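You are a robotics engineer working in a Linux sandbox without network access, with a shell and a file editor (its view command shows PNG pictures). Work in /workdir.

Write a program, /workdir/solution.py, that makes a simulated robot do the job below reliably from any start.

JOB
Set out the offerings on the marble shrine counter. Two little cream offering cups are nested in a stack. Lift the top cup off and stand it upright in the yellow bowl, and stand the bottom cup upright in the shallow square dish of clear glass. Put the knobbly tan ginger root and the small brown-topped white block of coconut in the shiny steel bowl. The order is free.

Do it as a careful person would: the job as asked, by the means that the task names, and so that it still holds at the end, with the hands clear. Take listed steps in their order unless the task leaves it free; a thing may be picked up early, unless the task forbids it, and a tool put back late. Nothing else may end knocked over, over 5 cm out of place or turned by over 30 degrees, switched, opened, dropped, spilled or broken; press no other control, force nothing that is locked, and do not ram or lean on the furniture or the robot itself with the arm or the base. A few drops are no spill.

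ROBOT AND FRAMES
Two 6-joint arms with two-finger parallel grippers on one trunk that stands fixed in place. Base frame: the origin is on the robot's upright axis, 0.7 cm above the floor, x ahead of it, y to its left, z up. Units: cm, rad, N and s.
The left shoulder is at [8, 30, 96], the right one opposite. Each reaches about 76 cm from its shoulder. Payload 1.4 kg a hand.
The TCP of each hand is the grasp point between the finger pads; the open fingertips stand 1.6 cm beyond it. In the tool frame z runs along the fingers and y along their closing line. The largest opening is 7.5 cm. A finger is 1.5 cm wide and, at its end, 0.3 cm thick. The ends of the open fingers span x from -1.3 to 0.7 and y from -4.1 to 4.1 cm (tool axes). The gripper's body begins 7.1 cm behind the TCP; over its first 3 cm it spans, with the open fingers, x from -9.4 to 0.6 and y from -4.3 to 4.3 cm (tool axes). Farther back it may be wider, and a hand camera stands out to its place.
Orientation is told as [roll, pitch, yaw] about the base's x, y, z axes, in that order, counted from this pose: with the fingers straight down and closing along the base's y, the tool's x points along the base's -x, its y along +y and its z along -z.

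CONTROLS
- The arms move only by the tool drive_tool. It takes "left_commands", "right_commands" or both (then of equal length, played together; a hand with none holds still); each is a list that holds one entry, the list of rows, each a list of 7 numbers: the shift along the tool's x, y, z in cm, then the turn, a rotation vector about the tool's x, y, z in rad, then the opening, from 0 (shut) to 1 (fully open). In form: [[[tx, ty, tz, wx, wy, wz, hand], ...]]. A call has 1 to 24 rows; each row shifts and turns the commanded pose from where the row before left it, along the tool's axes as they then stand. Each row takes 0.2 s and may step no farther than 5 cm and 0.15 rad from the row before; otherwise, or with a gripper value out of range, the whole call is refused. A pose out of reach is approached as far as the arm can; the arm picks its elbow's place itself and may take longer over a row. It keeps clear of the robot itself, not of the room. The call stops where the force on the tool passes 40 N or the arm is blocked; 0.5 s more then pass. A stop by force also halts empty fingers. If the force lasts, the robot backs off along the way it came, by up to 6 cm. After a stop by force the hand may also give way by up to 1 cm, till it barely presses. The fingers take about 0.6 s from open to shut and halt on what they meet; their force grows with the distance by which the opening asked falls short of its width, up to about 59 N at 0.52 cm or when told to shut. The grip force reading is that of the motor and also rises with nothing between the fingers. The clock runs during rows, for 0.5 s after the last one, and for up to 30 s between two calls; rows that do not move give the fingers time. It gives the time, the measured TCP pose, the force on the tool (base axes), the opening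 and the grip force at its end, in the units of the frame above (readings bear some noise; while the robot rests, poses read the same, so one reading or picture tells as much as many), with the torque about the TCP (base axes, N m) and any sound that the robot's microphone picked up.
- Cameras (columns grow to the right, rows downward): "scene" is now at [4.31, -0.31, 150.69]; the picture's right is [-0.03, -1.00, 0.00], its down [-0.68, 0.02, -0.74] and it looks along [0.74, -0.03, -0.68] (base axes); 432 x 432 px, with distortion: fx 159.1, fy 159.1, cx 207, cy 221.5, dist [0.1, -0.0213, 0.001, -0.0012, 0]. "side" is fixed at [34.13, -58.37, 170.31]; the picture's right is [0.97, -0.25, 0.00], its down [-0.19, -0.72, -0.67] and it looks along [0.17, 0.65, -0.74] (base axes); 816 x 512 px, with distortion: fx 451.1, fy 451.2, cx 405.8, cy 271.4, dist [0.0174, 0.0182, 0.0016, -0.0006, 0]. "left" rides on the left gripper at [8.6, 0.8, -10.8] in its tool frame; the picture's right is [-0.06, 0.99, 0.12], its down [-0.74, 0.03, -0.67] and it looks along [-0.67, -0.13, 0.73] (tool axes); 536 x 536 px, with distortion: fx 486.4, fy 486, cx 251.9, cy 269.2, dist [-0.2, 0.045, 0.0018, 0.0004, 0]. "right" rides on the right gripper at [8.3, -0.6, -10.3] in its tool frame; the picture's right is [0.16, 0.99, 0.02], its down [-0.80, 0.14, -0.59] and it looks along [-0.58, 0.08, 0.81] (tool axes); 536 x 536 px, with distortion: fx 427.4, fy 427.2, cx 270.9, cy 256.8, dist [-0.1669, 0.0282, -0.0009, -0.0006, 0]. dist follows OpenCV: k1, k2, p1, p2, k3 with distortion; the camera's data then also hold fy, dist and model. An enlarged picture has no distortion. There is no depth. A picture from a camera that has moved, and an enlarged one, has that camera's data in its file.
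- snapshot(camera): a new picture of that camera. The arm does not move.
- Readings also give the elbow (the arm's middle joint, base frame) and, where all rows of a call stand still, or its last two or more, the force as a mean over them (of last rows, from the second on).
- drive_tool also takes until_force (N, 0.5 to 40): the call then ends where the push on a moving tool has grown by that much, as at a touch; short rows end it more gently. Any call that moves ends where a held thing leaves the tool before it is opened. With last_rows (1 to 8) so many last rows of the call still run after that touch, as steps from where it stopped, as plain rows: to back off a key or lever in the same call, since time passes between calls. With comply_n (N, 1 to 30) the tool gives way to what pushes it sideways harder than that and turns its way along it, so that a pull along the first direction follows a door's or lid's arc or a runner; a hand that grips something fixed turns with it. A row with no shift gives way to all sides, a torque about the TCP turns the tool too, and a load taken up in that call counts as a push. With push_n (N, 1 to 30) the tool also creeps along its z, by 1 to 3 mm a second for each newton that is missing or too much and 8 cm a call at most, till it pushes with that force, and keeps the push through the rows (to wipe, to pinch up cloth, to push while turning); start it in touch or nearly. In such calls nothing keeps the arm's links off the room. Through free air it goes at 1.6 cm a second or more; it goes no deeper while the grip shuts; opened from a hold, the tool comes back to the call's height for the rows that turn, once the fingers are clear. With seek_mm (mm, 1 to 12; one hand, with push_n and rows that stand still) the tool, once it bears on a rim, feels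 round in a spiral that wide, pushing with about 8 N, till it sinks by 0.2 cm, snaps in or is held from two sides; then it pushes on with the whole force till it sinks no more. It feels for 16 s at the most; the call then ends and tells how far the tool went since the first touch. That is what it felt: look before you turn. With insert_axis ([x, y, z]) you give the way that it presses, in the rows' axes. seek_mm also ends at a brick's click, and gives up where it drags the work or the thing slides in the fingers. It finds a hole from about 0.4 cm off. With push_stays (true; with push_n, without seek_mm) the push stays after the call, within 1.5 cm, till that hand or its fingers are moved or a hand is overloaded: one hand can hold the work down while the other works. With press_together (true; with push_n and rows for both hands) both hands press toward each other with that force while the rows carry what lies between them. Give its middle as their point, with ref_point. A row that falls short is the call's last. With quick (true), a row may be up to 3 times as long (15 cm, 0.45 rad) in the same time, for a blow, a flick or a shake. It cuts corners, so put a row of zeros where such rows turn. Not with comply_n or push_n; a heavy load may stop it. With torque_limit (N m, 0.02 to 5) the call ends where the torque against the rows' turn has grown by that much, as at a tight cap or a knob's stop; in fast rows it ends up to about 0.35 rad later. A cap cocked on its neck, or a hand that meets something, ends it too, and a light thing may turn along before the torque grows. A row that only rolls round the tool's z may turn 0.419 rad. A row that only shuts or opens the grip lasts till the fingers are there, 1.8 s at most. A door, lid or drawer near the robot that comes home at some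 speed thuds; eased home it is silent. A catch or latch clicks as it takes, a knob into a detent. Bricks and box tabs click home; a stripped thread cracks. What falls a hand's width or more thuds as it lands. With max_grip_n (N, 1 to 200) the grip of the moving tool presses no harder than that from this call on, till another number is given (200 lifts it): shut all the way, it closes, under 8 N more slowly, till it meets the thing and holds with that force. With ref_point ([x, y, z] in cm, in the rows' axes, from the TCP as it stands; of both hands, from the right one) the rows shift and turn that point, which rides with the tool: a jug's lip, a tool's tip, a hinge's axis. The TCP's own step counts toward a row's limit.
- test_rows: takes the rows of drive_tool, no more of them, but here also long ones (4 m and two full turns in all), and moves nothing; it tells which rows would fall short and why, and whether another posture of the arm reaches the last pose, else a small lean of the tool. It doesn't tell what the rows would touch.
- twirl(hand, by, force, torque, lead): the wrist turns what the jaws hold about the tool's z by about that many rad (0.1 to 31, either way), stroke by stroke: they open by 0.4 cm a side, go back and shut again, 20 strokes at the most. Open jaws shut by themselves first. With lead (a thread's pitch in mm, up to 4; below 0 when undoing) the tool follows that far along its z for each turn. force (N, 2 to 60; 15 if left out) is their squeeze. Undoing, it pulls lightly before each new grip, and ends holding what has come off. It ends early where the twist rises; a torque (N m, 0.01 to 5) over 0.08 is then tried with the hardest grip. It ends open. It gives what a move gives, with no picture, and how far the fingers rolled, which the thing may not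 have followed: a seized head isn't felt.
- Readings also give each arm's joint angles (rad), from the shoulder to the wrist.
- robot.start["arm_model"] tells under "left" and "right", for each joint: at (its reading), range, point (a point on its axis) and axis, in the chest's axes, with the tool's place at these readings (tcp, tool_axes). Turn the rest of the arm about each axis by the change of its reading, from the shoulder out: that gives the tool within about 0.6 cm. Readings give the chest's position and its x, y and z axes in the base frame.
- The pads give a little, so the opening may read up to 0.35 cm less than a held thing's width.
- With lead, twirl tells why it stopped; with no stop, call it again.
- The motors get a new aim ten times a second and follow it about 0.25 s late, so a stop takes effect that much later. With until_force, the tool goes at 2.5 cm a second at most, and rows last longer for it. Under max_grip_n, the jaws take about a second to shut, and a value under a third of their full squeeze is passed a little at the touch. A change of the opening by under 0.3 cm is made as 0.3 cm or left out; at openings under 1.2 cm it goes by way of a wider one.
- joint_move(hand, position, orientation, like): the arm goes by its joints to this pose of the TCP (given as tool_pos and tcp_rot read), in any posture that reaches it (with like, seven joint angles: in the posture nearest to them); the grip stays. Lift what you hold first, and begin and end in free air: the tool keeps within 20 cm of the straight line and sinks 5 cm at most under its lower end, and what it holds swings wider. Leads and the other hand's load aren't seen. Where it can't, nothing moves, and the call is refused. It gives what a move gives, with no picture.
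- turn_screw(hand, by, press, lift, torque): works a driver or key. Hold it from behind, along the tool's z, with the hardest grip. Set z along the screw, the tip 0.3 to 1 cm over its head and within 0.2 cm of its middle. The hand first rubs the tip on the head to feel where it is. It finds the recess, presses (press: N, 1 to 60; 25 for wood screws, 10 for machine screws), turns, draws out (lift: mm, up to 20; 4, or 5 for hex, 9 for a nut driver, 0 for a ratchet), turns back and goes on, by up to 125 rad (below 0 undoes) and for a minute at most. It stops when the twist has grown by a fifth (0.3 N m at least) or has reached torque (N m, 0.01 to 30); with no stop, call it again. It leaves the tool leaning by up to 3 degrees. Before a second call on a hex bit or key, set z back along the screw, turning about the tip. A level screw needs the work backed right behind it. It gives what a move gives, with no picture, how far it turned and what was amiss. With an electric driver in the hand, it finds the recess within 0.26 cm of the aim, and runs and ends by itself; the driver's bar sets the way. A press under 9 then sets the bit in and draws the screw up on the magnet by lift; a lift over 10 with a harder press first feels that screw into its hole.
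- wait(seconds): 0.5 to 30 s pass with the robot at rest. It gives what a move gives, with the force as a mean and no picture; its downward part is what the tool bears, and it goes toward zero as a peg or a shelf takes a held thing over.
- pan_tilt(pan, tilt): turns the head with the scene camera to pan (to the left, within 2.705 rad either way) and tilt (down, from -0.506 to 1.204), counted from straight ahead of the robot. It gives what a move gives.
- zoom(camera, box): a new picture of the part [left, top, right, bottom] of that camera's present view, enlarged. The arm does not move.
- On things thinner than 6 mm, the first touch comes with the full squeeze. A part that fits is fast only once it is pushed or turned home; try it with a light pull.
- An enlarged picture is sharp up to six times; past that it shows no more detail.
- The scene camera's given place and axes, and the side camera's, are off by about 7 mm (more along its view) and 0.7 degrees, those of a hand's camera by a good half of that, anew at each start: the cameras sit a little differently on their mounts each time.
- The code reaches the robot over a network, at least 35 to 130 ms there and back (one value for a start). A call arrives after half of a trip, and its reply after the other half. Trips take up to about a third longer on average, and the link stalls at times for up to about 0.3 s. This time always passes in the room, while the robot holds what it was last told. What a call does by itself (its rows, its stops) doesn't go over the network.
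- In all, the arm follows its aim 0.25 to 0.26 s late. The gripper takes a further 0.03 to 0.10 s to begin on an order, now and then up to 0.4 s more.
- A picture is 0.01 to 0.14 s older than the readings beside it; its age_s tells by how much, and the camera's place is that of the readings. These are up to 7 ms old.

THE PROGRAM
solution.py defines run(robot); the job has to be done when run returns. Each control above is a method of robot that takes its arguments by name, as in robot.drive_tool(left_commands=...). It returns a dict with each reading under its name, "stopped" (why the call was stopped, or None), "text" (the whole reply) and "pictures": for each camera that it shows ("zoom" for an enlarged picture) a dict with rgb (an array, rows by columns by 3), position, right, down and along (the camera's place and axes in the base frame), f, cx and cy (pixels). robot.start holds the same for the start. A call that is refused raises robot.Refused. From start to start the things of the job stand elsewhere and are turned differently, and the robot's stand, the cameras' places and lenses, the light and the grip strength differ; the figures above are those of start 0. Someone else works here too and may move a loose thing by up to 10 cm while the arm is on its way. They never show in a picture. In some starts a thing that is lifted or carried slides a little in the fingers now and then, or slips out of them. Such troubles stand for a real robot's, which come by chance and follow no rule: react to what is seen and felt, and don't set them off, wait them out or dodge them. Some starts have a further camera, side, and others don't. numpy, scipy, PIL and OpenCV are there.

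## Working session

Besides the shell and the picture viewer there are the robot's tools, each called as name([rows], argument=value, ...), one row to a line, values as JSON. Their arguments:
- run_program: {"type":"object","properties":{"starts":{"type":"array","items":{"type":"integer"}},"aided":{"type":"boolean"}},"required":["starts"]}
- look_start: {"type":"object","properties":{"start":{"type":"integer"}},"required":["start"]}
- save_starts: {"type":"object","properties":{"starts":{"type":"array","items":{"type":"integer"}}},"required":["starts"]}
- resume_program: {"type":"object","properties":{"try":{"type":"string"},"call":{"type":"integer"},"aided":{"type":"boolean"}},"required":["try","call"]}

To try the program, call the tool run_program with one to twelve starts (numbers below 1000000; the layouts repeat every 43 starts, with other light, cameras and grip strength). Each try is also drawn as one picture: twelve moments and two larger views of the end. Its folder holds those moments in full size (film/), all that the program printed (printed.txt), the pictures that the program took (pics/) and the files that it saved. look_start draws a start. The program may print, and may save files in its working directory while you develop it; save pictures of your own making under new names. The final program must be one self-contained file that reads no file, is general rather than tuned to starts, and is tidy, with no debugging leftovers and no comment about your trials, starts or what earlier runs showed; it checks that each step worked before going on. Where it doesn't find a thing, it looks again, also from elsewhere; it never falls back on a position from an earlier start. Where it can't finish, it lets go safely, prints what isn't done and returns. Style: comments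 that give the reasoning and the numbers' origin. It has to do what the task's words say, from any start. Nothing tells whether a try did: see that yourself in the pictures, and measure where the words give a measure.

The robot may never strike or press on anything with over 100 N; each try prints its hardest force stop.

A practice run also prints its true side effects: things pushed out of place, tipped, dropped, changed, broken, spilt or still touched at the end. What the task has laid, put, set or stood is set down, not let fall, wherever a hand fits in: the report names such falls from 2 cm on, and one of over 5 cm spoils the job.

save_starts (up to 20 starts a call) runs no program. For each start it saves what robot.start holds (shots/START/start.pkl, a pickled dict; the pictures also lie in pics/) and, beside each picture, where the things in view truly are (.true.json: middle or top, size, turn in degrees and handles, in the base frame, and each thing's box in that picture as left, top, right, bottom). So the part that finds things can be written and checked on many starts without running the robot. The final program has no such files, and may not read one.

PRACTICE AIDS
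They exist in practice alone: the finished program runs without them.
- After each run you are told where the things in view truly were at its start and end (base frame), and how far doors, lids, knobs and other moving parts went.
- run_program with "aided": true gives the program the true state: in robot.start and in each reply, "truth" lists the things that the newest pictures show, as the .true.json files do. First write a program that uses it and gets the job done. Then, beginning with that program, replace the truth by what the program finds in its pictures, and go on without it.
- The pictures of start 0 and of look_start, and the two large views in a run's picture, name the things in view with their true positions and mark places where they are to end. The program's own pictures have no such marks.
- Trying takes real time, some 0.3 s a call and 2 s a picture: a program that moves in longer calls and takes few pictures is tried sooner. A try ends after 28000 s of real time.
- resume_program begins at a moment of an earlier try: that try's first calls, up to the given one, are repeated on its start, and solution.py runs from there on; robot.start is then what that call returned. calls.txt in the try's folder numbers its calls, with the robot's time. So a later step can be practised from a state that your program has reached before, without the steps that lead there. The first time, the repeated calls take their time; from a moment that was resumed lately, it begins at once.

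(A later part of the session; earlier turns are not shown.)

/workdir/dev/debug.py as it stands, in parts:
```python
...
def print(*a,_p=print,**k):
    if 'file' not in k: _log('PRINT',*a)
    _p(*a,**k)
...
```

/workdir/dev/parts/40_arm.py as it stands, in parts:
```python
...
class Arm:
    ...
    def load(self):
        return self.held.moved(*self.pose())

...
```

View /tmp/m.png

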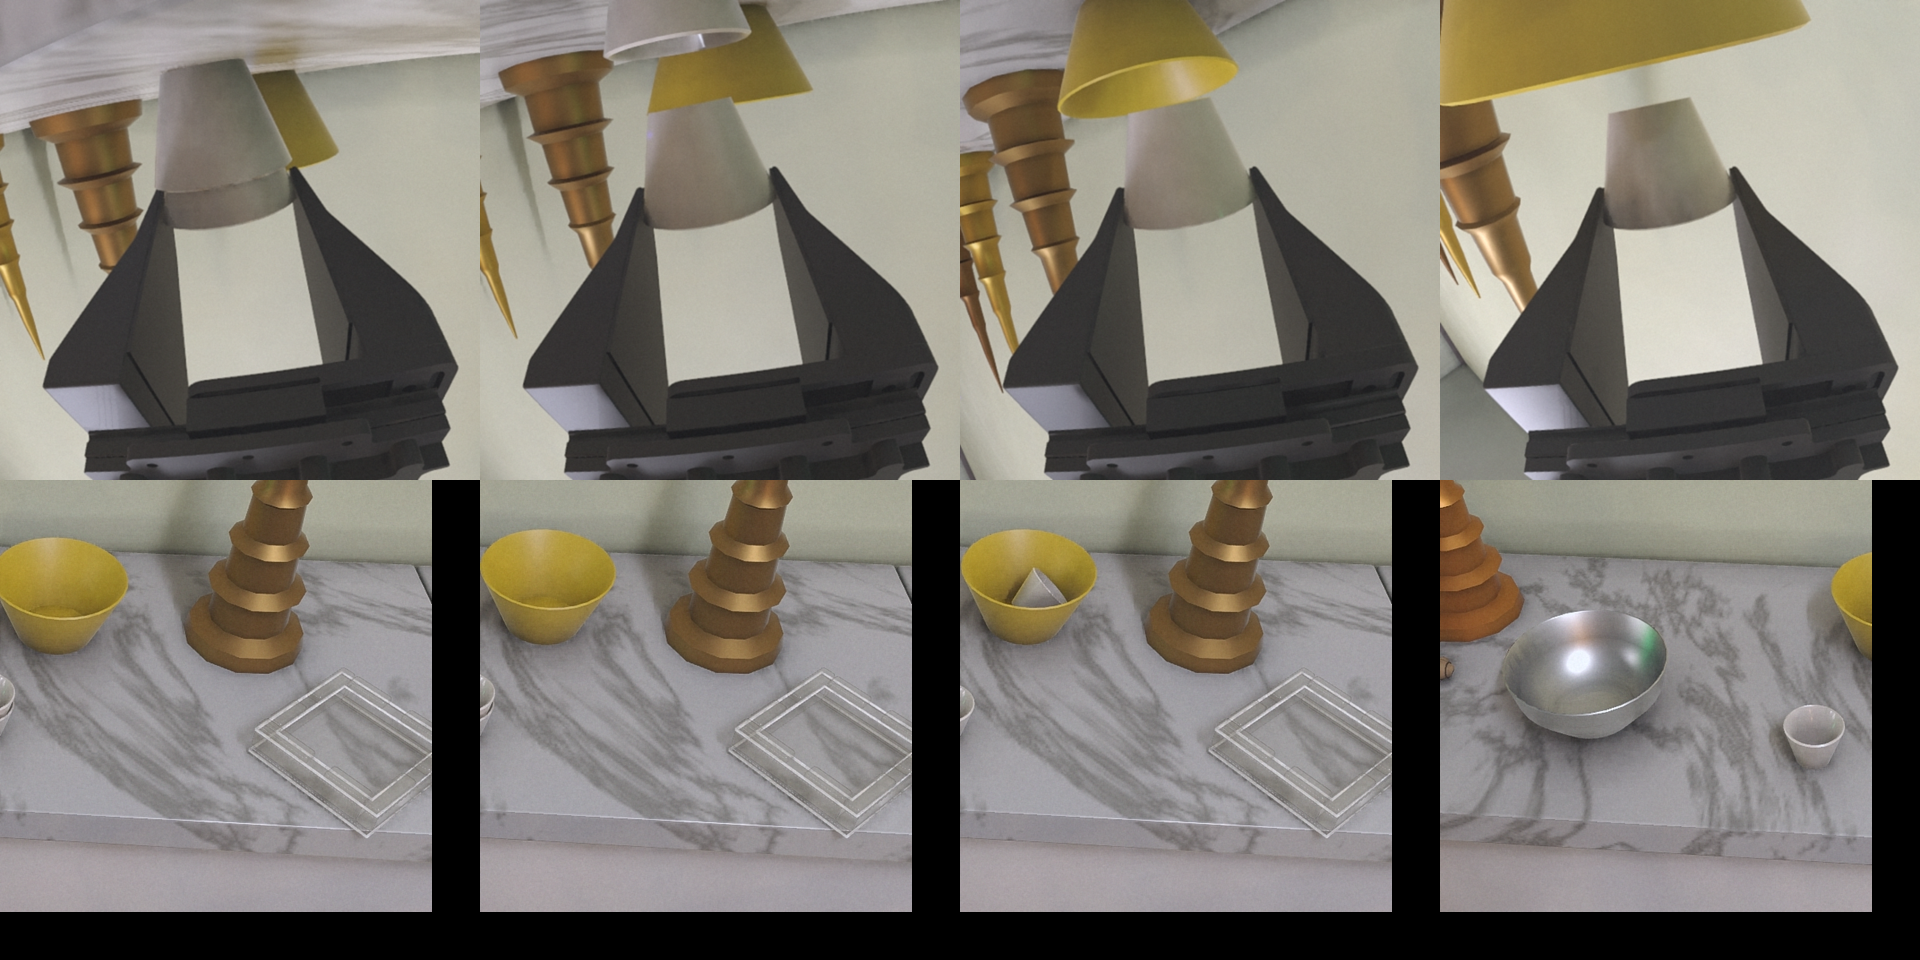

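run_program(starts=[308,309,310,311,312,313,314,315], aided=false)

```text
start 308: the program ran to its end; ended at 276 s after 177 calls; force stops 0; side effects: none; picture: runs/083_start308/film.png
truly, at the start (base frame, cm): offering cup middle [54.8, 6.5, 98.7], turned 179.0 degrees; yellow dish middle [65.8, 0.2, 98.7], turned -178.0 degrees; offering cup middle [54.8, 6.5, 97.5], turned 179.0 degrees; glass ashtray middle [50.6, -27.8, 97.0], turned 16.0 degrees; fresh ginger root middle [61.9, 39.0, 96.8], turned 108.0 degrees; weighing bowl middle [64.7, 21.9, 98.5], turned -145.0 degrees; dried coconut piece middle [55.0, 47.5, 96.5], turned 76.0 degrees; pagoda ornament middle [72.1, -19.5, 110.4], turned 171.0 degrees
truly, at the end (base frame, cm): offering cup middle [66.1, -0.1, 97.9], turned 163.0 degrees; yellow dish middle [65.8, 0.2, 98.7], turned -178.0 degrees; offering cup middle [51.0, -27.8, 98.4], turned 147.0 degrees; glass ashtray middle [50.6, -27.8, 97.0], turned 16.0 degrees; fresh ginger root middle [65.7, 21.9, 97.2], turned 82.0 degrees; weighing bowl middle [64.6, 22.0, 98.5], turned -144.0 degrees; dried coconut piece middle [63.7, 23.5, 98.1], turned -7.0 degrees

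start 309: the program ran to its end; ended at 455 s after 262 calls; force stops 0; side effects: fresh ginger root was let fall 3 cm into its place; picture: runs/083_start309/film.png
truly, at the start (base frame, cm): offering cup middle [59.7, -17.1, 98.5], turned 175.0 degrees; yellow dish middle [59.4, -30.8, 98.6], turned -16.0 degrees; offering cup middle [59.7, -17.1, 97.3], turned 175.0 degrees; glass ashtray middle [56.9, -50.1, 96.8], turned 167.0 degrees; fresh ginger root middle [57.8, 9.7, 96.6], turned 2.0 degrees; weighing bowl middle [76.8, -8.0, 98.3], turned -120.0 degrees; dried coconut piece middle [61.6, 25.3, 96.3], turned 4.0 degrees; incense bowl middle [70.1, 38.8, 100.1], turned 124.0 degrees
truly, at the end (base frame, cm): offering cup middle [59.5, -30.7, 97.7], turned 160.0 degrees; yellow dish middle [59.4, -30.8, 98.6], turned -16.0 degrees; offering cup middle [57.2, -50.4, 98.2], turned 138.0 degrees; glass ashtray middle [56.9, -50.1, 96.8], turned 167.0 degrees; fresh ginger root middle [74.0, -9.4, 97.0], turned 1.0 degrees; weighing bowl middle [74.3, -9.1, 98.3], turned -127.0 degrees; dried coconut piece middle [71.7, -10.5, 98.4], turned -62.0 degrees

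start 310: the program ran to its end; ended at 336 s after 225 calls; force stops 0; side effects: none; picture: runs/083_start310/film.png
truly, at the start (base frame, cm): offering cup middle [53.8, -2.0, 98.8], turned -179.0 degrees; yellow dish middle [51.7, -13.3, 98.9], turned 135.0 degrees; offering cup middle [53.8, -2.0, 97.6], turned -179.0 degrees; glass ashtray middle [58.9, -32.6, 97.1], turned -156.0 degrees; fresh ginger root middle [62.8, 35.5, 96.9], turned 61.0 degrees; weighing bowl middle [60.9, 16.0, 98.6], turned -145.0 degrees; dried coconut piece middle [49.2, 32.6, 96.6], turned -1.0 degrees; incense bowl middle [58.5, 54.6, 100.4], turned -141.0 degrees
truly, at the end (base frame, cm): offering cup middle [52.3, -13.5, 98.0], turned 167.0 degrees; yellow dish middle [51.7, -13.3, 98.9], turned 135.0 degrees; offering cup middle [59.2, -32.8, 98.5], turned -172.0 degrees; glass ashtray middle [58.9, -32.6, 97.1], turned -156.0 degrees; fresh ginger root middle [60.5, 16.1, 97.3], turned -70.0 degrees; weighing bowl middle [60.9, 15.9, 98.6], turned -145.0 degrees; dried coconut piece middle [62.7, 16.9, 98.2], turned 30.0 degrees
Moving the top cup: the load slipped out of the right hand.

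start 311: the program ran to its end; ended at 268 s after 173 calls; force stops 0; side effects: none; picture: runs/083_start311/film.png
truly, at the start (base frame, cm): offering cup middle [59.8, -8.7, 97.5], turned -179.0 degrees; yellow dish middle [63.3, -24.7, 97.6], turned 101.0 degrees; offering cup middle [59.8, -8.7, 96.4], turned -179.0 degrees; glass ashtray middle [64.2, -39.4, 95.9], turned -175.0 degrees; fresh ginger root middle [58.0, 32.3, 95.7], turned -165.0 degrees; weighing bowl middle [65.4, 4.7, 97.3], turned -174.0 degrees; dried coconut piece middle [64.4, 25.1, 95.4], turned 2.0 degrees; incense bowl middle [63.2, 46.9, 99.1], turned -134.0 degrees; pagoda ornament middle [77.7, 33.7, 106.7], turned 144.0 degrees; pagoda ornament middle [78.6, -26.0, 110.1], turned 172.0 degrees
truly, at the end (base frame, cm): offering cup middle [64.3, -23.6, 96.8], turned 166.0 degrees; yellow dish middle [63.3, -24.7, 97.6], turned 101.0 degrees; offering cup middle [64.8, -39.0, 97.3], turned 152.0 degrees; glass ashtray middle [64.2, -39.4, 95.9], turned -175.0 degrees; fresh ginger root middle [65.6, 5.7, 96.1], turned 146.0 degrees; weighing bowl middle [65.4, 4.8, 97.3], turned -173.0 degrees; dried coconut piece middle [67.9, 5.1, 97.6], turned 6.0 degrees

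start 312: the program ran to its end; ended at 1265 s after 535 calls; force stops 0; side effects: none; picture: runs/083_start312/film.png
truly, at the start (base frame, cm): offering cup middle [62.1, 1.3, 98.3], turned 176.0 degrees; yellow dish middle [73.9, -6.5, 98.4], turned -37.0 degrees; offering cup middle [62.1, 1.3, 97.1], turned 176.0 degrees; glass ashtray middle [63.5, -27.3, 96.6], turned -23.0 degrees; fresh ginger root middle [66.7, 35.8, 96.4], turned 118.0 degrees; weighing bowl middle [68.9, 14.9, 98.1], turned 90.0 degrees; dried coconut piece middle [61.2, 43.9, 96.1], turned 61.0 degrees; pagoda ornament middle [75.0, -47.0, 114.1], turned -141.0 degrees; incense bowl middle [70.9, 56.4, 99.9], turned -154.0 degrees; pagoda ornament middle [80.7, -23.2, 110.7], turned -174.0 degrees; pagoda ornament middle [82.4, 35.9, 106.9], turned -161.0 degrees
truly, at the end (base frame, cm): offering cup middle [57.0, -39.6, 98.5], turned 134.0 degrees; yellow dish middle [77.5, -5.8, 98.4], turned -45.0 degrees; offering cup middle [57.0, -39.6, 97.1], turned 134.0 degrees; glass ashtray middle [63.5, -27.3, 96.6], turned -23.0 degrees; fresh ginger root middle [71.1, 15.4, 97.1], turned 98.0 degrees; weighing bowl middle [68.9, 14.9, 98.1], turned 90.0 degrees; dried coconut piece middle [69.6, 12.7, 97.8], turned -25.0 degrees
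Moving the top cup: the bottom cup is no longer where it was.
Moving the bottom cup: no camera shows the bottom cup.
Moving the top cup: no camera shows the top cup.
Moving the bottom cup: no camera shows the bottom cup.
Moving the top cup: no camera shows the top cup.
Moving the bottom cup: no camera shows the bottom cup.
Moving the top cup: no camera shows the top cup.
Not done: the top cup isn't seen in the yellow bowl.
Not done: the bottom cup isn't seen in the glass dish.

start 313: the program ran to its end; ended at 241 s after 170 calls; force stops 0; side effects: none; picture: runs/083_start313/film.png
truly, at the start (base frame, cm): offering cup middle [52.1, -5.4, 98.4], turned 178.0 degrees; yellow dish middle [54.9, -16.5, 98.5], turned 93.0 degrees; offering cup middle [52.1, -5.4, 97.2], turned 178.0 degrees; glass ashtray middle [56.0, -32.4, 96.6], turned 134.0 degrees; fresh ginger root middle [59.9, 23.2, 96.5], turned 120.0 degrees; weighing bowl middle [53.8, 9.5, 98.2], turned 153.0 degrees; dried coconut piece middle [62.6, 30.6, 96.2], turned -20.0 degrees; incense bowl middle [58.1, 52.1, 99.9], turned -145.0 degrees; pagoda ornament middle [70.2, -23.2, 109.7], turned 162.0 degrees; pagoda ornament middle [71.0, 37.0, 107.3], turned -169.0 degrees
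truly, at the end (base frame, cm): offering cup middle [55.6, -16.3, 97.6], turned 162.0 degrees; yellow dish middle [54.9, -16.5, 98.5], turned 93.0 degrees; offering cup middle [56.0, -32.4, 98.0], turned 163.0 degrees; glass ashtray middle [56.0, -32.4, 96.6], turned 134.0 degrees; fresh ginger root middle [52.9, 8.9, 96.9], turned 90.0 degrees; weighing bowl middle [53.8, 9.3, 98.2], turned 154.0 degrees; dried coconut piece middle [55.3, 10.3, 97.7], turned 16.0 degrees

start 314: the program ran to its end; ended at 270 s after 176 calls; force stops 0; side effects: none; picture: runs/083_start314/film.png
truly, at the start (base frame, cm): offering cup middle [59.0, -4.3, 98.7], turned -177.0 degrees; yellow dish middle [63.8, -17.2, 98.8], turned 17.0 degrees; offering cup middle [59.0, -4.3, 97.5], turned -177.0 degrees; glass ashtray middle [58.6, -31.0, 97.0], turned -180.0 degrees; fresh ginger root middle [53.9, 32.9, 96.8], turned -76.0 degrees; weighing bowl middle [64.6, 12.8, 98.5], turned 164.0 degrees; dried coconut piece middle [60.3, 37.1, 96.5], turned 79.0 degrees; pagoda ornament middle [75.7, -26.3, 111.4], turned 137.0 degrees; incense bowl middle [60.9, 54.1, 100.3], turned -141.0 degrees
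truly, at the end (base frame, cm): offering cup middle [64.1, -16.8, 97.9], turned 169.0 degrees; yellow dish middle [63.8, -17.1, 98.8], turned 17.0 degrees; offering cup middle [58.6, -31.1, 98.4], turned 155.0 degrees; glass ashtray middle [58.6, -31.0, 97.0], turned -180.0 degrees; fresh ginger root middle [64.7, 12.5, 97.2], turned 6.0 degrees; weighing bowl middle [64.6, 12.9, 98.5], turned 165.0 degrees; dried coconut piece middle [63.7, 14.5, 98.1], turned 115.0 degrees

start 315: the program ran to its end; ended at 259 s after 161 calls; force stops 0; side effects: none; picture: runs/083_start315/film.png
truly, at the start (base frame, cm): offering cup middle [56.3, -2.1, 97.5], turned 176.0 degrees; yellow dish middle [71.9, -4.5, 97.6], turned 76.0 degrees; offering cup middle [56.3, -2.1, 96.3], turned 176.0 degrees; glass ashtray middle [57.3, -27.1, 95.7], turned -53.0 degrees; fresh ginger root middle [60.6, 22.9, 95.6], turned 90.0 degrees; weighing bowl middle [54.7, 8.9, 97.3], turned 172.0 degrees; dried coconut piece middle [59.1, 31.5, 95.3], turned -54.0 degrees; pagoda ornament middle [73.6, 36.0, 105.6], turned 133.0 degrees; incense bowl middle [65.6, 53.0, 99.0], turned 133.0 degrees
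truly, at the end (base frame, cm): offering cup middle [71.5, -5.6, 96.7], turned 166.0 degrees; yellow dish middle [71.7, -4.6, 97.6], turned 77.0 degrees; offering cup middle [57.5, -27.3, 97.2], turned 149.0 degrees; glass ashtray middle [57.3, -27.1, 95.7], turned -53.0 degrees; fresh ginger root middle [54.3, 9.7, 96.0], turned 72.0 degrees; weighing bowl middle [54.7, 8.9, 97.3], turned 172.0 degrees; dried coconut piece middle [54.9, 6.7, 96.6], turned -169.0 degrees
```

View /workdir/runs/083_start312/film.png

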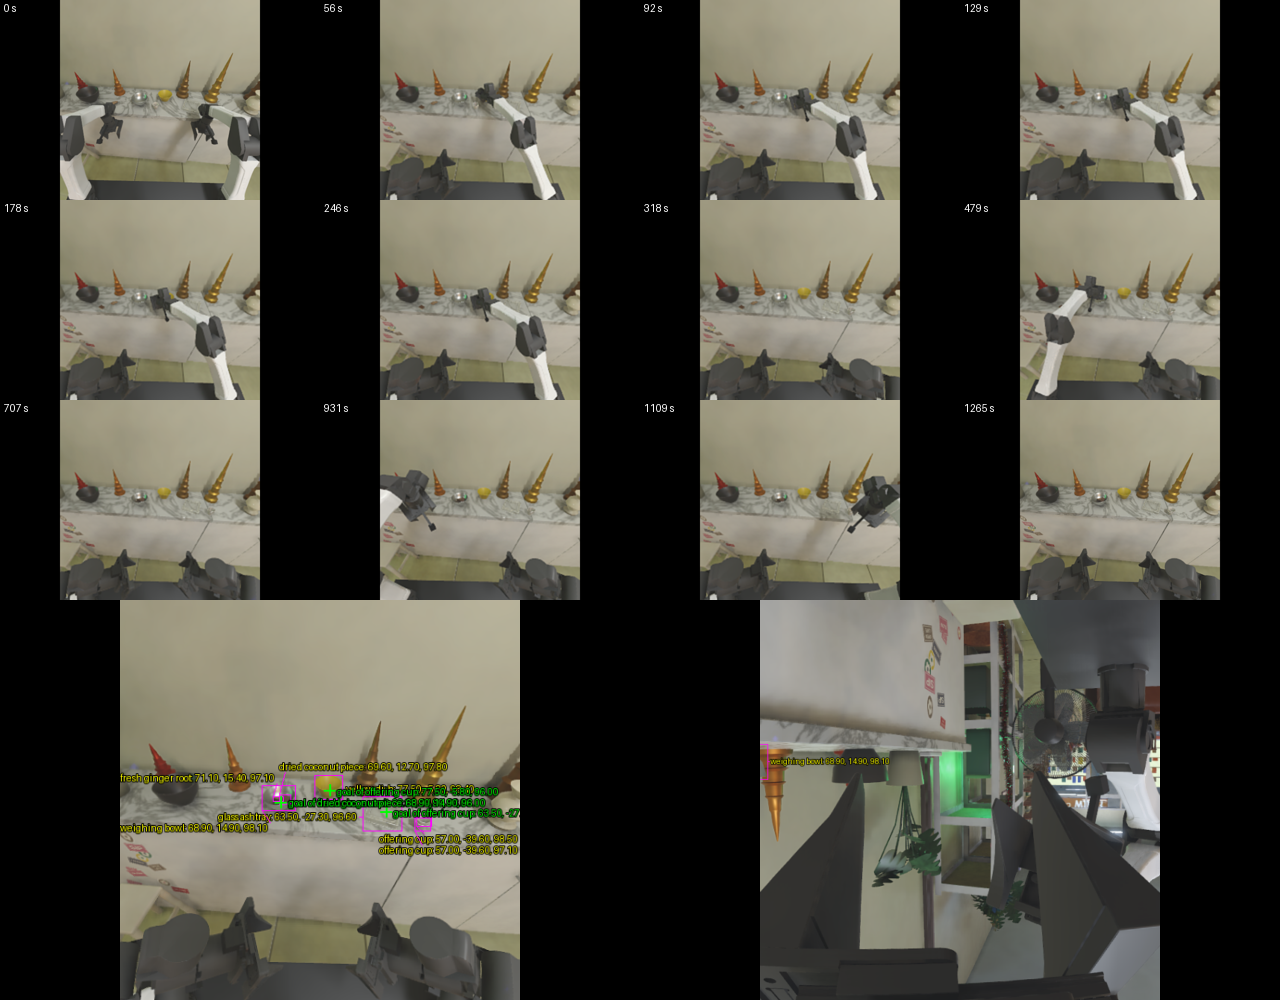

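```bash
cd /workdir/runs/083_start312; ls pics | grep png | head -90 | tr '\n' ' '; head -130 calls.txt | awk '{printf "%s:%s:%s ", $1,$2,$4}'
```

```text
000_left.png 000_right.png 000_scene.png 000_side.png 005_scene.png 006_zoom.png 007_zoom.png 008_zoom.png 009_zoom.png 010_zoom.png 011_zoom.png 014_right.png 016_right.png 017_zoom.png 045_zoom.png 046_zoom.png 047_zoom.png 048_zoom.png 049_zoom.png 050_zoom.png 053_right.png 054_zoom.png 056_right.png 065_right.png 074_right.png 083_right.png 092_right.png 095_right.png 108_right.png 117_right.png 126_right.png 134_right.png 137_right.png 150_right.png 159_right.png 167_right.png 176_right.png 178_right.png 191_right.png 200_right.png 208_right.png 217_right.png 219_right.png 232_right.png 240_right.png 249_right.png 257_right.png 260_right.png 267_right.png 275_right.png 282_right.png 284_right.png 286_right.png 289_right.png 291_right.png 292_zoom.png 295_right.png 312_zoom.png 313_zoom.png 314_zoom.png 315_zoom.png 316_zoom.png 317_zoom.png 318_zoom.png 320_zoom.png 321_zoom.png 322_zoom.png 323_zoom.png 324_zoom.png 327_left.png 329_left.png 332_left.png 335_right.png 338_right.png 340_right.png 345_zoom.png 346_zoom.png 347_zoom.png 348_zoom.png 349_zoom.png 350_zoom.png 354_left.png 355_zoom.png 357_left.png 364_left.png 367_left.png 369_left.png 371_left.png 384_zoom.png 385_zoom.png 1:5.4:drive_tool 2:10.6:drive_tool 3:10.6:snapshot 4:11.0:zoom 5:11.0:zoom 6:11.1:zoom 7:11.2:zoom 8:11.2:zoom 9:11.2:zoom 10:44.8:drive_tool 11:44.9:snapshot 12:47.2:drive_tool 13:47.3:snapshot 14:47.7:zoom 15:50.8:drive_tool 16:52.1:drive_tool 17:52.9:drive_tool 18:53.6:drive_tool 19:56.2:drive_tool 20:58.8:drive_tool 21:59.7:drive_tool 22:60.5:drive_tool 23:61.4:drive_tool 24:62.1:drive_tool 25:63.1:drive_tool 26:65.2:drive_tool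 27:66.2:drive_tool 28:67.6:drive_tool 29:68.6:drive_tool 30:69.7:drive_tool 31:70.9:drive_tool 32:71.9:drive_tool 33:73.0:drive_tool 34:74.4:drive_tool 35:79.6:drive_tool 36:79.7:zoom 37:79.7:zoom 38:79.8:zoom 39:79.8:zoom 40:79.9:zoom 41:80.0:zoom 42:86.8:drive_tool 43:86.9:snapshot 44:87.3:zoom 45:90.1:drive_tool 46:90.1:snapshot 47:91.8:drive_tool 48:92.6:drive_tool 49:93.4:drive_tool 50:94.1:drive_tool 51:94.9:drive_tool 52:95.6:drive_tool 53:96.4:drive_tool 54:96.5:snapshot 55:97.5:drive_tool 56:98.3:drive_tool 57:99.0:drive_tool 58:99.9:drive_tool 59:100.7:drive_tool 60:101.4:drive_tool 61:102.3:drive_tool 62:102.3:snapshot 63:103.5:drive_tool 64:104.3:drive_tool 65:105.0:drive_tool 66:105.8:drive_tool 67:106.5:drive_tool 68:107.4:drive_tool 69:108.2:drive_tool 70:108.2:snapshot 71:109.2:drive_tool 72:109.9:drive_tool 73:110.7:drive_tool 74:111.4:drive_tool 75:112.2:drive_tool 76:113.0:drive_tool 77:113.7:drive_tool 78:113.8:snapshot 79:116.0:drive_tool 80:116.0:snapshot 81:117.9:drive_tool 82:119.5:drive_tool 83:120.4:drive_tool 84:121.4:drive_tool 85:122.2:drive_tool 86:122.9:drive_tool 87:123.7:drive_tool 88:124.4:drive_tool 89:125.2:drive_tool 90:126.0:drive_tool 91:126.7:drive_tool 92:126.8:snapshot 93:127.7:drive_tool 94:128.4:drive_tool 95:129.2:drive_tool 96:130.0:drive_tool 97:130.7:drive_tool 98:131.5:drive_tool 99:132.3:drive_tool 100:132.3:snapshot 101:133.2:drive_tool 102:134.0:drive_tool 103:134.8:drive_tool 104:135.5:drive_tool 105:136.3:drive_tool 106:137.0:drive_tool 107:137.8:drive_tool 108:137.8:snapshot 109:138.7:drive_tool 110:139.5:drive_tool 111:140.2:drive_tool 112:141.0:drive_tool 113:141.8:drive_tool 114:142.5:drive_tool 115:143.4:drive_tool 116:143.4:snapshot 117:145.2:drive_tool 118:145.2:snapshot 119:146.3:drive_tool 120:147.7:drive_tool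 121:148.7:drive_tool 122:149.9:drive_tool 123:150.7:drive_tool 124:151.4:drive_tool 125:152.2:drive_tool 126:153.0:drive_tool 127:154.0:drive_tool 128:154.8:drive_tool 129:155.6:drive_tool 130:155.6:snapshot 
```

```bash
cd /workdir/runs/083_start312; cat > /tmp/mm.py <<'EOF'
import sys
from PIL import Image, ImageDraw
d=sys.argv[1]; fs=sys.argv[2:]
W=400; n=4
im=Image.new('RGB',(W*n,W*((len(fs)+n-1)//n)))
for i,f in enumerate(fs):
    a=Image.open(d+'/'+f+('' if '.' in f else '.png')).convert('RGB'); a.thumbnail((W,W)); ImageDraw.Draw(a).text((3,a.height-14),f,fill=(255,0,0)); im.paste(a,((i%n)*W,(i//n)*W))
im.save('/tmp/m.png')
EOF
python3 /tmp/mm.py pics 008_zoom 014_right 016_right 047_zoom 053_right 056_right 065_right 092_right 095_right 260_right 267_right 275_right 282_right 286_right 289_right 291_right
```

```text
(no output)
```

View /tmp/m.png

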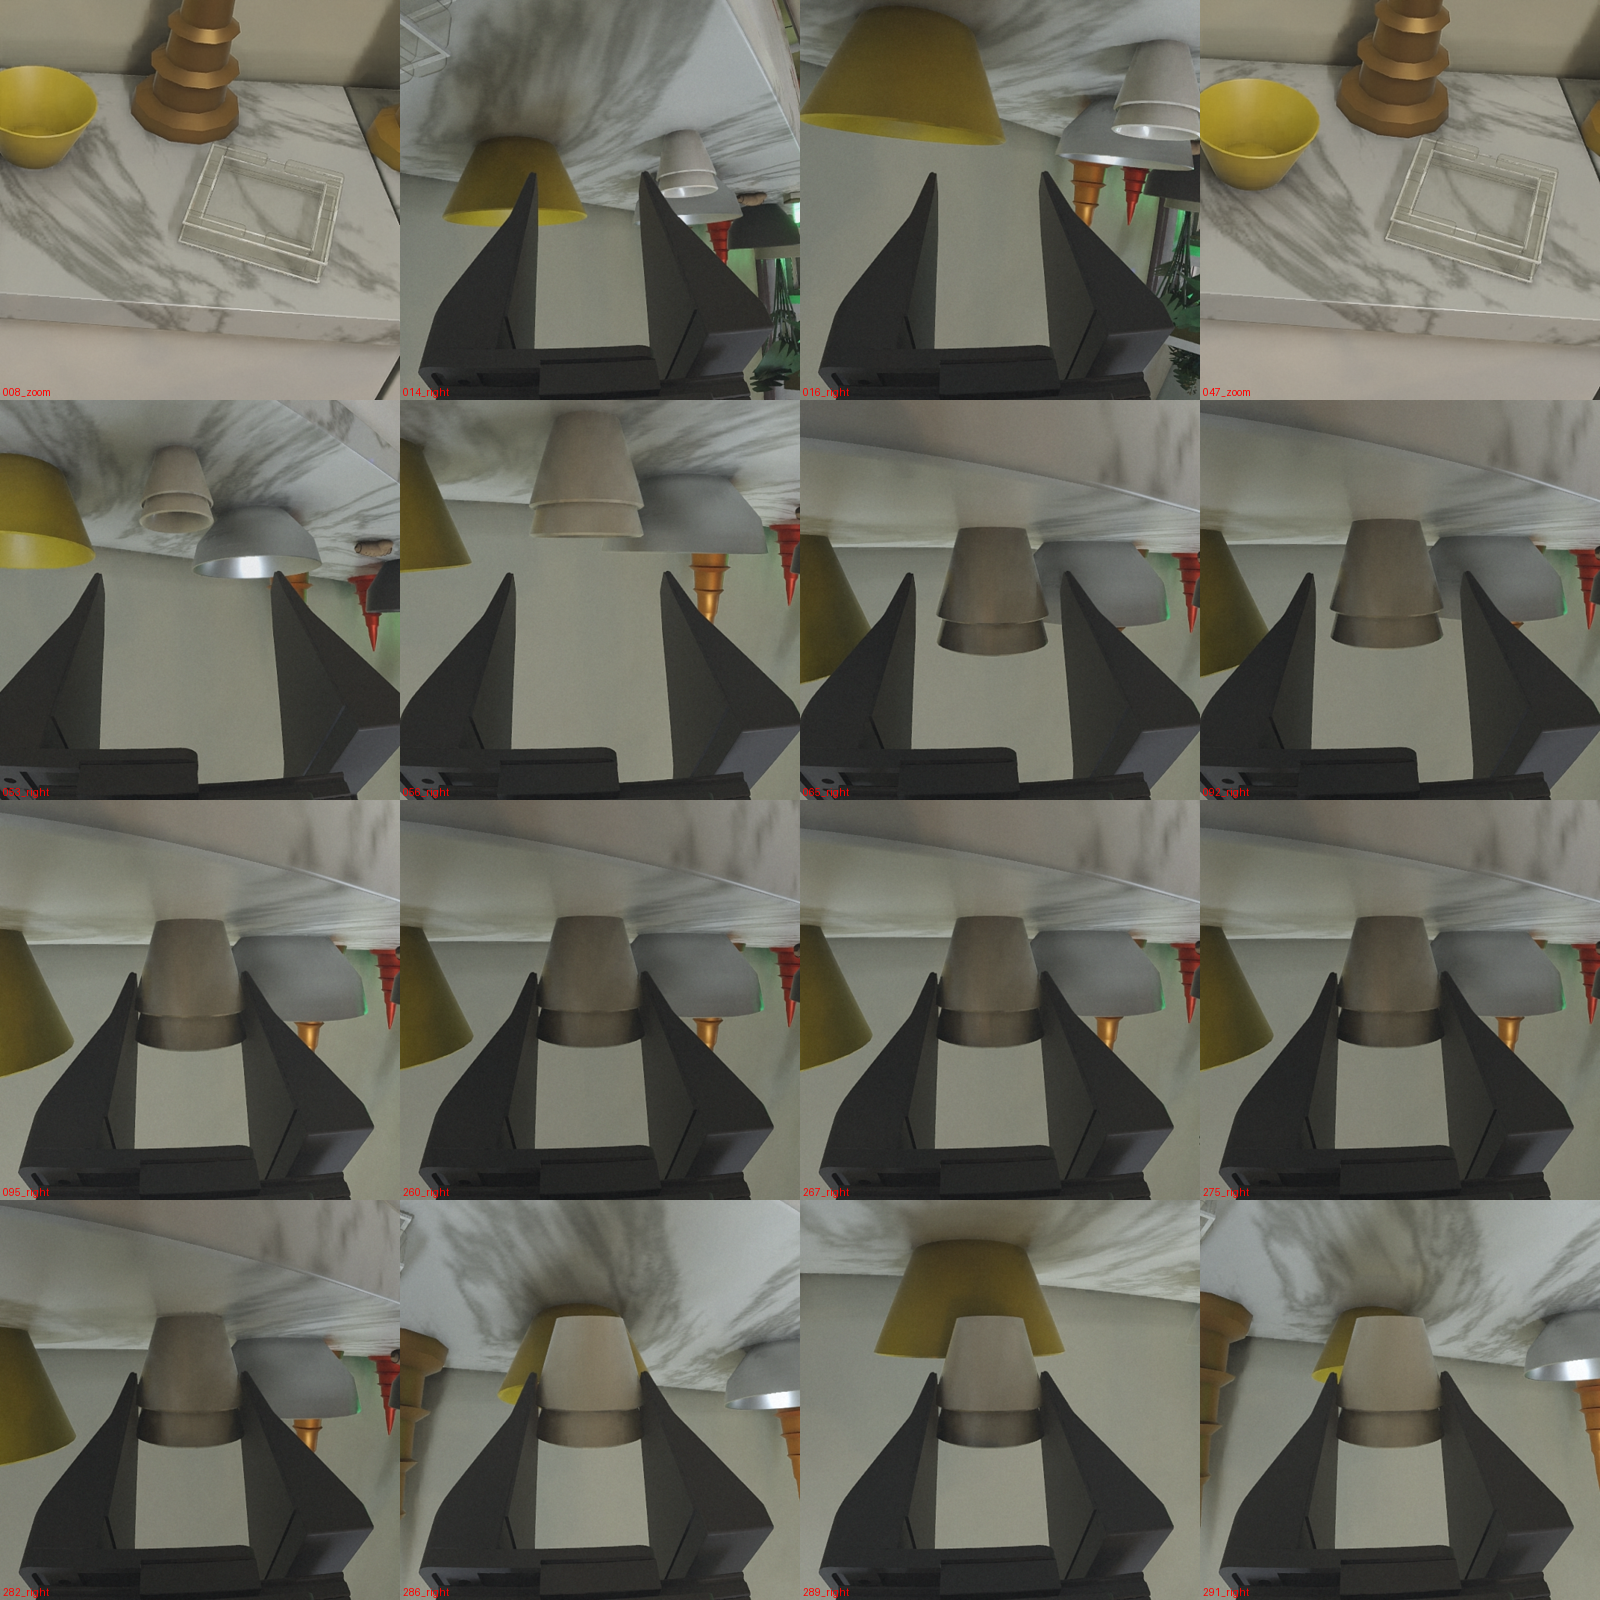

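```bash
cd /workdir/dev; cat debug.py; cat x15.py; cd ../runs/083_start312; python3 - <<'EOF'
import json,glob
for f in sorted(glob.glob('pics/*_right.json'))[:42]:
    d=json.load(open(f)); print(f[5:8],[round(x,2) for x in d['position']],[round(x,3) for x in d['along']])
EOF
```

```text
# ===== development wrappers (not part of the final program)
import pickle as _pk, time as _tm, traceback as _tb
np.set_printoptions(precision=2,suppress=True,linewidth=200)
_NM={'offering cup':'cup','yellow dish':'yellow','glass ashtray':'glass','fresh ginger root':'ginger','weighing bowl':'steel','dried coconut piece':'coconut'}
_G={'t':0,'n':0,'calls':0,'J':[],'tiles':[]}
def _log(*a):
    with open('log.txt','a') as f: print(f"{_G['calls']:3d} {_G['t']:6.1f}",*[f'{x:.2f}' if isinstance(x,(float,np.floating)) else x for x in a],file=f)
def _draw(pic,things,tag,flip=True,hidden=None):
    im=np.clip(pic.rgb,0,255).astype(np.uint8)[...,::-1].copy()
    if hidden is not None: cv2.drawContours(im,cv2.findContours(hidden.astype(np.uint8),1,1)[0],-1,(255,128,0),1)
    for th in things:
        p,t,v=th.shape.outline(th.inward(pic.position)[None])
        for u in pic.project(th.outward(p[0][v[0]])): cv2.circle(im,tuple(int(x) for x in np.round(u).clip(-999,9999)),1,(0,0,255),-1)
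    if flip: im=im[::-1,::-1].copy()
    cv2.putText(im,f"{_G['calls']} {tag}",(4,22),0,.7,(0,255,255),2);cv2.imwrite(f"{'h' if flip else 's'}{_G['calls']:03d}.jpg",im)
def _wrap(cls,name,after):
    if not hasattr(cls,name): return
    f=getattr(cls,name)
    def g(self,*a,**k):
        t0=_tm.process_time();r=f(self,*a,**k);_G['dt']=_tm.process_time()-t0;after(self,r,*a,**k);return r
    setattr(cls,name,g)
def _ori(R): return f'yaw {bearing(R[:,2])/DEGREE:.0f} tilt {np.arccos(-R[2,2])/DEGREE:.0f}'
def _lean(th): return np.arccos(np.clip(th.axes[2,2],-1,1))/DEGREE
def _cups(): return [(*t['centre'],t.get('tilt',0)) for n,t in _G['truth'].items() if n[:3]=='cup']
_wrap(Job,'__init__',lambda s,r,*a:_G.update(job=s))
def _td(s,r,p,*a):
    if _G['truth']: s.robot.snapshot(camera=s.hand)
    _log('  touch',s.pose()[0]-p,_cups())
_wrap(Arm,'touch_down',_td)
def _fit(s,r,th,*a,**k):
    _G['fit']=(s,r,th)
    if k.get('soft')==4: _log('   part',r.score,f"z {r.middle[2]-_G['job'].scene.things['bottom cup'].middle[2]:.2f} lean {_lean(r):.0f}",_cups())
_wrap(Edges,'fit',_fit)
def _ht(s,r,arm,st):
    E,f,_=_G['fit'];p,R=arm.pose();_log('  DEPTH',(f.at_height(4.8)-p-R@CORNER)[2],'lift',(f.place-st.place)[2],'score',f.score,r);_draw(E.picture,[f],'depth')
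_wrap(Job,'holds_top_cup',_ht)
_wrap(Chart,'locate',lambda s,r,*a:_G.update(loc=r is not None))
def _look(s,r,*a):
    _log('  look',s.hand[0],'reg' if _G['loc'] else 'NOREG',s.shift,s.wrist_error[3:]/DEGREE,*(['held',s.held.middle,f'lean {_lean(s.load()):.0f}',s.held.score] if s.held else []))
    _draw(r.picture,[s.load()] if s.held else [],'look')
_wrap(Arm,'look',_look)
_c=Job.confirm
def _confirm(s,arm,name,*a,**k):
    try: return _c(s,arm,name,*a,**k)
    finally:
        E,r,th=_G['fit'];r=r if 'pos' not in _G or E.picture.position is not _G['pos'] else Thing(r.kind,r.place,r.axes,1,-1.);_G['pos']=E.picture.position;_log('  confirm',name,r.score,r.place-th.place);_draw(E.picture,[r]+([arm.load()] if arm.held else []),f'{name} {r.score:.2f}')
Job.confirm=_confirm
_wrap(Arm,'settle',lambda s,r,j,*a,**k:_log('  settle',s.pose()[0]-s.pose_at(j)[0],'trim',(s.trim*1e3).round().astype(int),'F',s.reply[s.hand+'_ft_force']))
_wrap(Arm,'grip',lambda s,r,o,*a:o==0 and _log('  grip',float(o),'->',s.width(),s.reply[s.hand+'_finger_force']))
_wrap(Arm,'drive',lambda s,r,st,*a,**k:_G['J'].append((s.hand,len(st),s.aim,s.sense,s.trim,s.measured())))
_wrap(Planner,'transfer',lambda s,r,th,*a,**k:_log('transfer',s.arm.hand,th.kind,f"reach {length((th.place-s.arm.base)*LEVEL)-2:.0f}",*([r[0],'grasp',r[1].cost,_ori(r[1].axes),r[1].width] if r[1] else ['none']),f"{_G['dt']:.1f}s"))
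_wrap(Survey,'__init__',lambda s,r,*a:_G.update(survey=s))
def _upd(s,r,*a,tag='survey',**k):
    _log(tag,*([f'z {s.counter.z:.1f} {s.counter.front:.0f}-{s.counter.back:.0f}'] if a else []),*[f'|{n[:3]} '+('MISSING' if n in s.missing else f'{t.place[0]:.1f},{t.place[1]:.1f} {t.score:.2f}'+'H'*int(s.is_home(n))+('' if t.upright else f' L{_lean(t):.0f}/{bearing(t.axes[:,2])/DEGREE:.0f}')) for n,t in s.things.items()],f"{_G['dt']:.1f}s")
    if tag=='survey' and _G['truth']: _log('  truth',*[f"|{n[:4]} {t['centre'][0]},{t['centre'][1]} y{t['yaw']:.0f} t{t.get('tilt',0)}" for n,t in _G['truth'].items()])
    _draw(_G['survey'].view,s.known()+s.ornaments,'',False,_G['survey'].hidden)
_wrap(Scene,'review',_upd);_wrap(Scene,'glance',lambda s,r,*a,**k:_upd(s,r,tag='  glance'))
_wrap(Job,'landing',lambda s,r,*a:_log('  landing',r.cost,_ori(r.axes),'fall',r.fall,'total',(r.position+r.axes@a[0].held.middle-r.spot)[2]-a[0].held.shape.height/2,f"{_G['dt']:.1f}s"))
def _tiles(s,r,*a,**k):
    _pk.dump(dict(tiles=[(p.rgb.astype(np.uint8),p.position,p.axes,p.focal,p.centre) for p in r],counter=(s.counter.z,s.counter.yaw,s.counter.front,s.counter.back),
        things={n:(t.kind,t.place,t.axes,t.scale) for n,t in getattr(s,'things',{}).items()},truth=list(_G['truth'].values())),open(f"tiles{_G['calls']:03d}.pkl",'wb'))
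_wrap(Scene,'enlargements',_tiles)
def _seek(s,r,sv,name):
    if sv.view.position[2]<140:
        _log('  handseek',name,name not in s.missing,s.things[name].place,s.things[name].score);_draw(sv.view,s.known(),'',False,sv.hidden)
_wrap(Scene,'seek',_seek)
class _Spy:
    def __init__(s,r): s._r=r;_G['truth']={}
    def __getattr__(s,n):
        f=getattr(s._r,n)
        if n in ('start','Refused'): return f
        def g(**k):
            r=f(**k);_G['calls']+=1;_G['t']=r.get('time_s',_G['t'])
            if r.get('stopped'): _log('STOPPED',r['stopped'])
            for key in r:
                if 'reach' in key or 'sound' in key or 'heard' in key: _log('NOTE',key,r[key])
            cups=[t for t in r.get('truth',[]) if t['name']=='offering cup']
            for t in r.get('truth',[]):
                if t['name'] in _NM:
                    key=_NM[t['name']]
                    if key=='cup':
                        if len(cups)<2: continue
                        key+=str(cups.index(t))
                    o=_G['truth'].get(key)
                    if o and key in ('yellow','steel','glass') and length(np.subtract(o['centre'],t['centre']))>.35: _log('TRUTH moved',key,o['centre'],t['centre'])
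                    _G['truth'][key]=t
            return r
        return g
_run=run
def print(*a,_p=print,**k):
    if 'file' not in k: _log('PRINT',*a)
    _p(*a,**k)
def run(robot):
    try: _run(_Spy(robot))
    except BaseException: _log(_tb.format_exc());raise
    finally: _pk.dump(_G['J'],open('joints.pkl','wb'));_log('end cpu',_tm.process_time(),'rss',__import__('resource').getrusage(0).ru_maxrss>>10)
def _bowl(n): t=_G['truth'].get(n);return t and (t['centre'],round(t['yaw']),t.get('tilt',0))
_hl=Job.haul
def _haul(s,arm,poses):
    name=min(BOWLS,key=lambda n:length(s.scene.things[n].place-poses[0][0]))
    _log('HAUL',arm.hand,name,'step',poses[-1][0]-poses[0][0],'rolls',[round(np.arcsin(R[2,1])/DEGREE) for p,R in poses],_bowl(name),'reach',s.scene.reach_to(s.scene.things[name].place))
    _G['haul']=name
    try: _hl(s,arm,poses)
    finally: _G['haul']=None
Job.haul=_haul
def _hd(s,r,*a):
    if _G.get('haul') and _G['truth'] and s.opening<1.2:
        s.robot.snapshot(camera=s.hand);s.robot.snapshot(camera='scene');_log('   haul',s.opening,s.width(),s.pose()[0],_bowl(_G['haul']),_cups()[:1])
_wrap(Arm,'drive',_hd)
def _run(robot):
    job=Job(robot);mv=job.move
    def move(name):
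        if name!='top cup':
            if job.scene.is_home('top cup'): raise StopIteration
            return
        mv(name)
    job.move=move
    try: job.work()
    except StopIteration: pass
000 [30.66, -31.02, 99.1] [0.617, 0.062, -0.784]
014 [50.54, -23.68, 104.96] [0.65, 0.744, -0.154]
016 [56.72, -17.92, 103.4] [0.648, 0.755, 0.103]
053 [43.85, -9.83, 107.05] [0.83, 0.554, -0.067]
056 [49.79, -6.55, 100.78] [0.824, 0.539, 0.176]
065 [49.97, -6.58, 96.78] [0.83, 0.537, 0.149]
074 [50.12, -6.5, 96.82] [0.827, 0.541, 0.153]
083 [49.96, -6.39, 96.89] [0.828, 0.54, 0.154]
092 [49.96, -6.29, 96.96] [0.826, 0.542, 0.152]
095 [49.94, -6.26, 96.96] [0.827, 0.542, 0.152]
108 [49.96, -6.34, 96.79] [0.829, 0.539, 0.15]
117 [49.84, -6.21, 96.82] [0.828, 0.54, 0.151]
126 [49.78, -6.11, 96.86] [0.828, 0.541, 0.152]
134 [49.85, -6.24, 96.91] [0.828, 0.54, 0.151]
137 [49.82, -6.2, 96.93] [0.829, 0.539, 0.151]
150 [49.84, -6.36, 97.06] [0.828, 0.54, 0.155]
159 [49.58, -6.34, 96.91] [0.827, 0.541, 0.154]
167 [49.48, -6.28, 96.89] [0.828, 0.539, 0.152]
176 [49.65, -6.36, 96.96] [0.829, 0.537, 0.157]
178 [49.6, -6.32, 96.93] [0.83, 0.536, 0.155]
191 [49.74, -6.47, 96.83] [0.827, 0.539, 0.157]
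200 [49.69, -6.44, 97.04] [0.825, 0.542, 0.158]
208 [49.53, -6.37, 97.0] [0.829, 0.538, 0.153]
217 [49.54, -6.19, 96.97] [0.829, 0.537, 0.156]
219 [49.44, -6.22, 97.05] [0.828, 0.54, 0.15]
232 [49.42, -6.32, 96.75] [0.831, 0.537, 0.145]
240 [49.36, -6.36, 97.01] [0.828, 0.54, 0.151]
249 [49.38, -6.29, 97.08] [0.828, 0.539, 0.154]
257 [49.46, -6.23, 97.03] [0.828, 0.538, 0.159]
260 [49.45, -6.21, 97.03] [0.828, 0.538, 0.159]
267 [49.68, -6.1, 96.79] [0.825, 0.537, 0.175]
275 [49.57, -6.08, 96.89] [0.828, 0.534, 0.171]
282 [48.87, -6.5, 97.57] [0.833, 0.54, 0.125]
284 [48.85, -6.55, 98.75] [0.833, 0.541, 0.113]
286 [46.3, -16.91, 105.94] [0.908, 0.393, -0.145]
289 [56.75, -13.44, 100.39] [0.893, 0.389, 0.226]
291 [46.04, -17.24, 107.56] [0.915, 0.392, -0.091]
295 [41.63, -37.9, 98.22] [0.987, -0.126, 0.102]
335 [28.94, -43.76, 115.02] [0.662, 0.7, -0.27]
338 [25.02, -33.52, 116.21] [0.935, 0.005, -0.356]
340 [28.81, -22.96, 114.76] [0.662, -0.709, -0.243]
445 [29.07, -43.36, 114.9] [0.661, 0.701, -0.265]
```

```bash
cd /workdir; cat > solution.py <<'EOF'
def run(robot):
    print(robot.start["stopped"] if "stopped" in robot.start else None)
    print("\n".join(l for l in robot.start["text"].splitlines() if not l.startswith(("left_", "chest", "head"))))
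EOF
```

```text
(no output)
```

resume_program(try="083_start312", call=35)

```text
start 312: the program ran to its end; ended at 80 s after 0 calls; force stops 0; side effects: none; picture: runs/084_start312/film.png
truly, at the start (base frame, cm): offering cup middle [62.1, 1.3, 98.3], turned 176.0 degrees; yellow dish middle [73.9, -6.5, 98.4], turned -37.0 degrees; offering cup middle [62.1, 1.3, 97.1], turned 176.0 degrees; glass ashtray middle [63.5, -27.3, 96.6], turned -23.0 degrees; fresh ginger root middle [66.7, 35.8, 96.4], turned 118.0 degrees; weighing bowl middle [68.9, 14.9, 98.1], turned 90.0 degrees; dried coconut piece middle [61.2, 43.9, 96.1], turned 61.0 degrees; pagoda ornament middle [75.0, -47.0, 114.1], turned -141.0 degrees; incense bowl middle [70.9, 56.4, 99.9], turned -154.0 degrees; pagoda ornament middle [80.7, -23.2, 110.7], turned -174.0 degrees; pagoda ornament middle [82.4, 35.9, 106.9], turned -161.0 degrees
truly, at the end (base frame, cm): offering cup middle [62.1, 1.3, 98.3], turned 176.0 degrees; yellow dish middle [70.1, -7.7, 98.4], turned -42.0 degrees; offering cup middle [62.1, 1.3, 97.1], turned 176.0 degrees; glass ashtray middle [63.5, -27.3, 96.6], turned -23.0 degrees; fresh ginger root middle [66.7, 35.8, 96.4], turned 118.0 degrees; weighing bowl middle [68.9, 14.9, 98.1], turned 90.0 degrees; dried coconut piece middle [61.2, 43.9, 96.1], turned 61.0 degrees
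None
time_s: 79.6
right_tool_pos: [15.75, -9.17, 101.38]
right_tcp_rot: [0.0, -1.059, 1.136]
right_ft_force: [2.2, -1.7, -0.4]
right_wrist_torque: [0.08, -0.08, 0.06]
right_width: 4.5
right_finger_force: 0.1
right_joint angles: [1.129, -0.995, 0.0, 2.541, 0.536, 1.564, -0.003]
right_elbow: [-2.6, -48.2, 110.4]
right joints allow a turn about the tool's z of: [2.269, -2.269]
```

resume_program(try="083_start312", call=2)

```text
start 312: the program ran to its end; ended at 11 s after 0 calls; force stops 0; side effects: none; picture: runs/085_start312/film.png
truly, at the start (base frame, cm): offering cup middle [62.1, 1.3, 98.3], turned 176.0 degrees; yellow dish middle [73.9, -6.5, 98.4], turned -37.0 degrees; offering cup middle [62.1, 1.3, 97.1], turned 176.0 degrees; glass ashtray middle [63.5, -27.3, 96.6], turned -23.0 degrees; fresh ginger root middle [66.7, 35.8, 96.4], turned 118.0 degrees; weighing bowl middle [68.9, 14.9, 98.1], turned 90.0 degrees; dried coconut piece middle [61.2, 43.9, 96.1], turned 61.0 degrees; pagoda ornament middle [75.0, -47.0, 114.1], turned -141.0 degrees; incense bowl middle [70.9, 56.4, 99.9], turned -154.0 degrees; pagoda ornament middle [80.7, -23.2, 110.7], turned -174.0 degrees; pagoda ornament middle [82.4, 35.9, 106.9], turned -161.0 degrees
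truly, at the end (base frame, cm): offering cup middle [62.1, 1.3, 98.3], turned 176.0 degrees; yellow dish middle [73.9, -6.5, 98.4], turned -37.0 degrees; offering cup middle [62.1, 1.3, 97.1], turned 176.0 degrees; glass ashtray middle [63.5, -27.3, 96.6], turned -23.0 degrees; fresh ginger root middle [66.7, 35.8, 96.4], turned 118.0 degrees; weighing bowl middle [68.9, 14.9, 98.1], turned 90.0 degrees; dried coconut piece middle [61.2, 43.9, 96.1], turned 61.0 degrees
None
time_s: 10.6
right_tool_pos: [15.89, -9.01, 103.22]
right_tcp_rot: [-0.005, -1.049, 1.141]
right_ft_force: [2.4, -2.0, 3.7]
right_wrist_torque: [-0.1, -0.01, 0.07]
right_width: 7.5
right_finger_force: 0.1
right_joint angles: [1.127, -0.949, 0.0, 2.452, 0.59, 1.564, -0.007]
right_elbow: [-2.4, -47.6, 111.4]
right joints allow a turn about the tool's z of: [2.269, -2.269]
```

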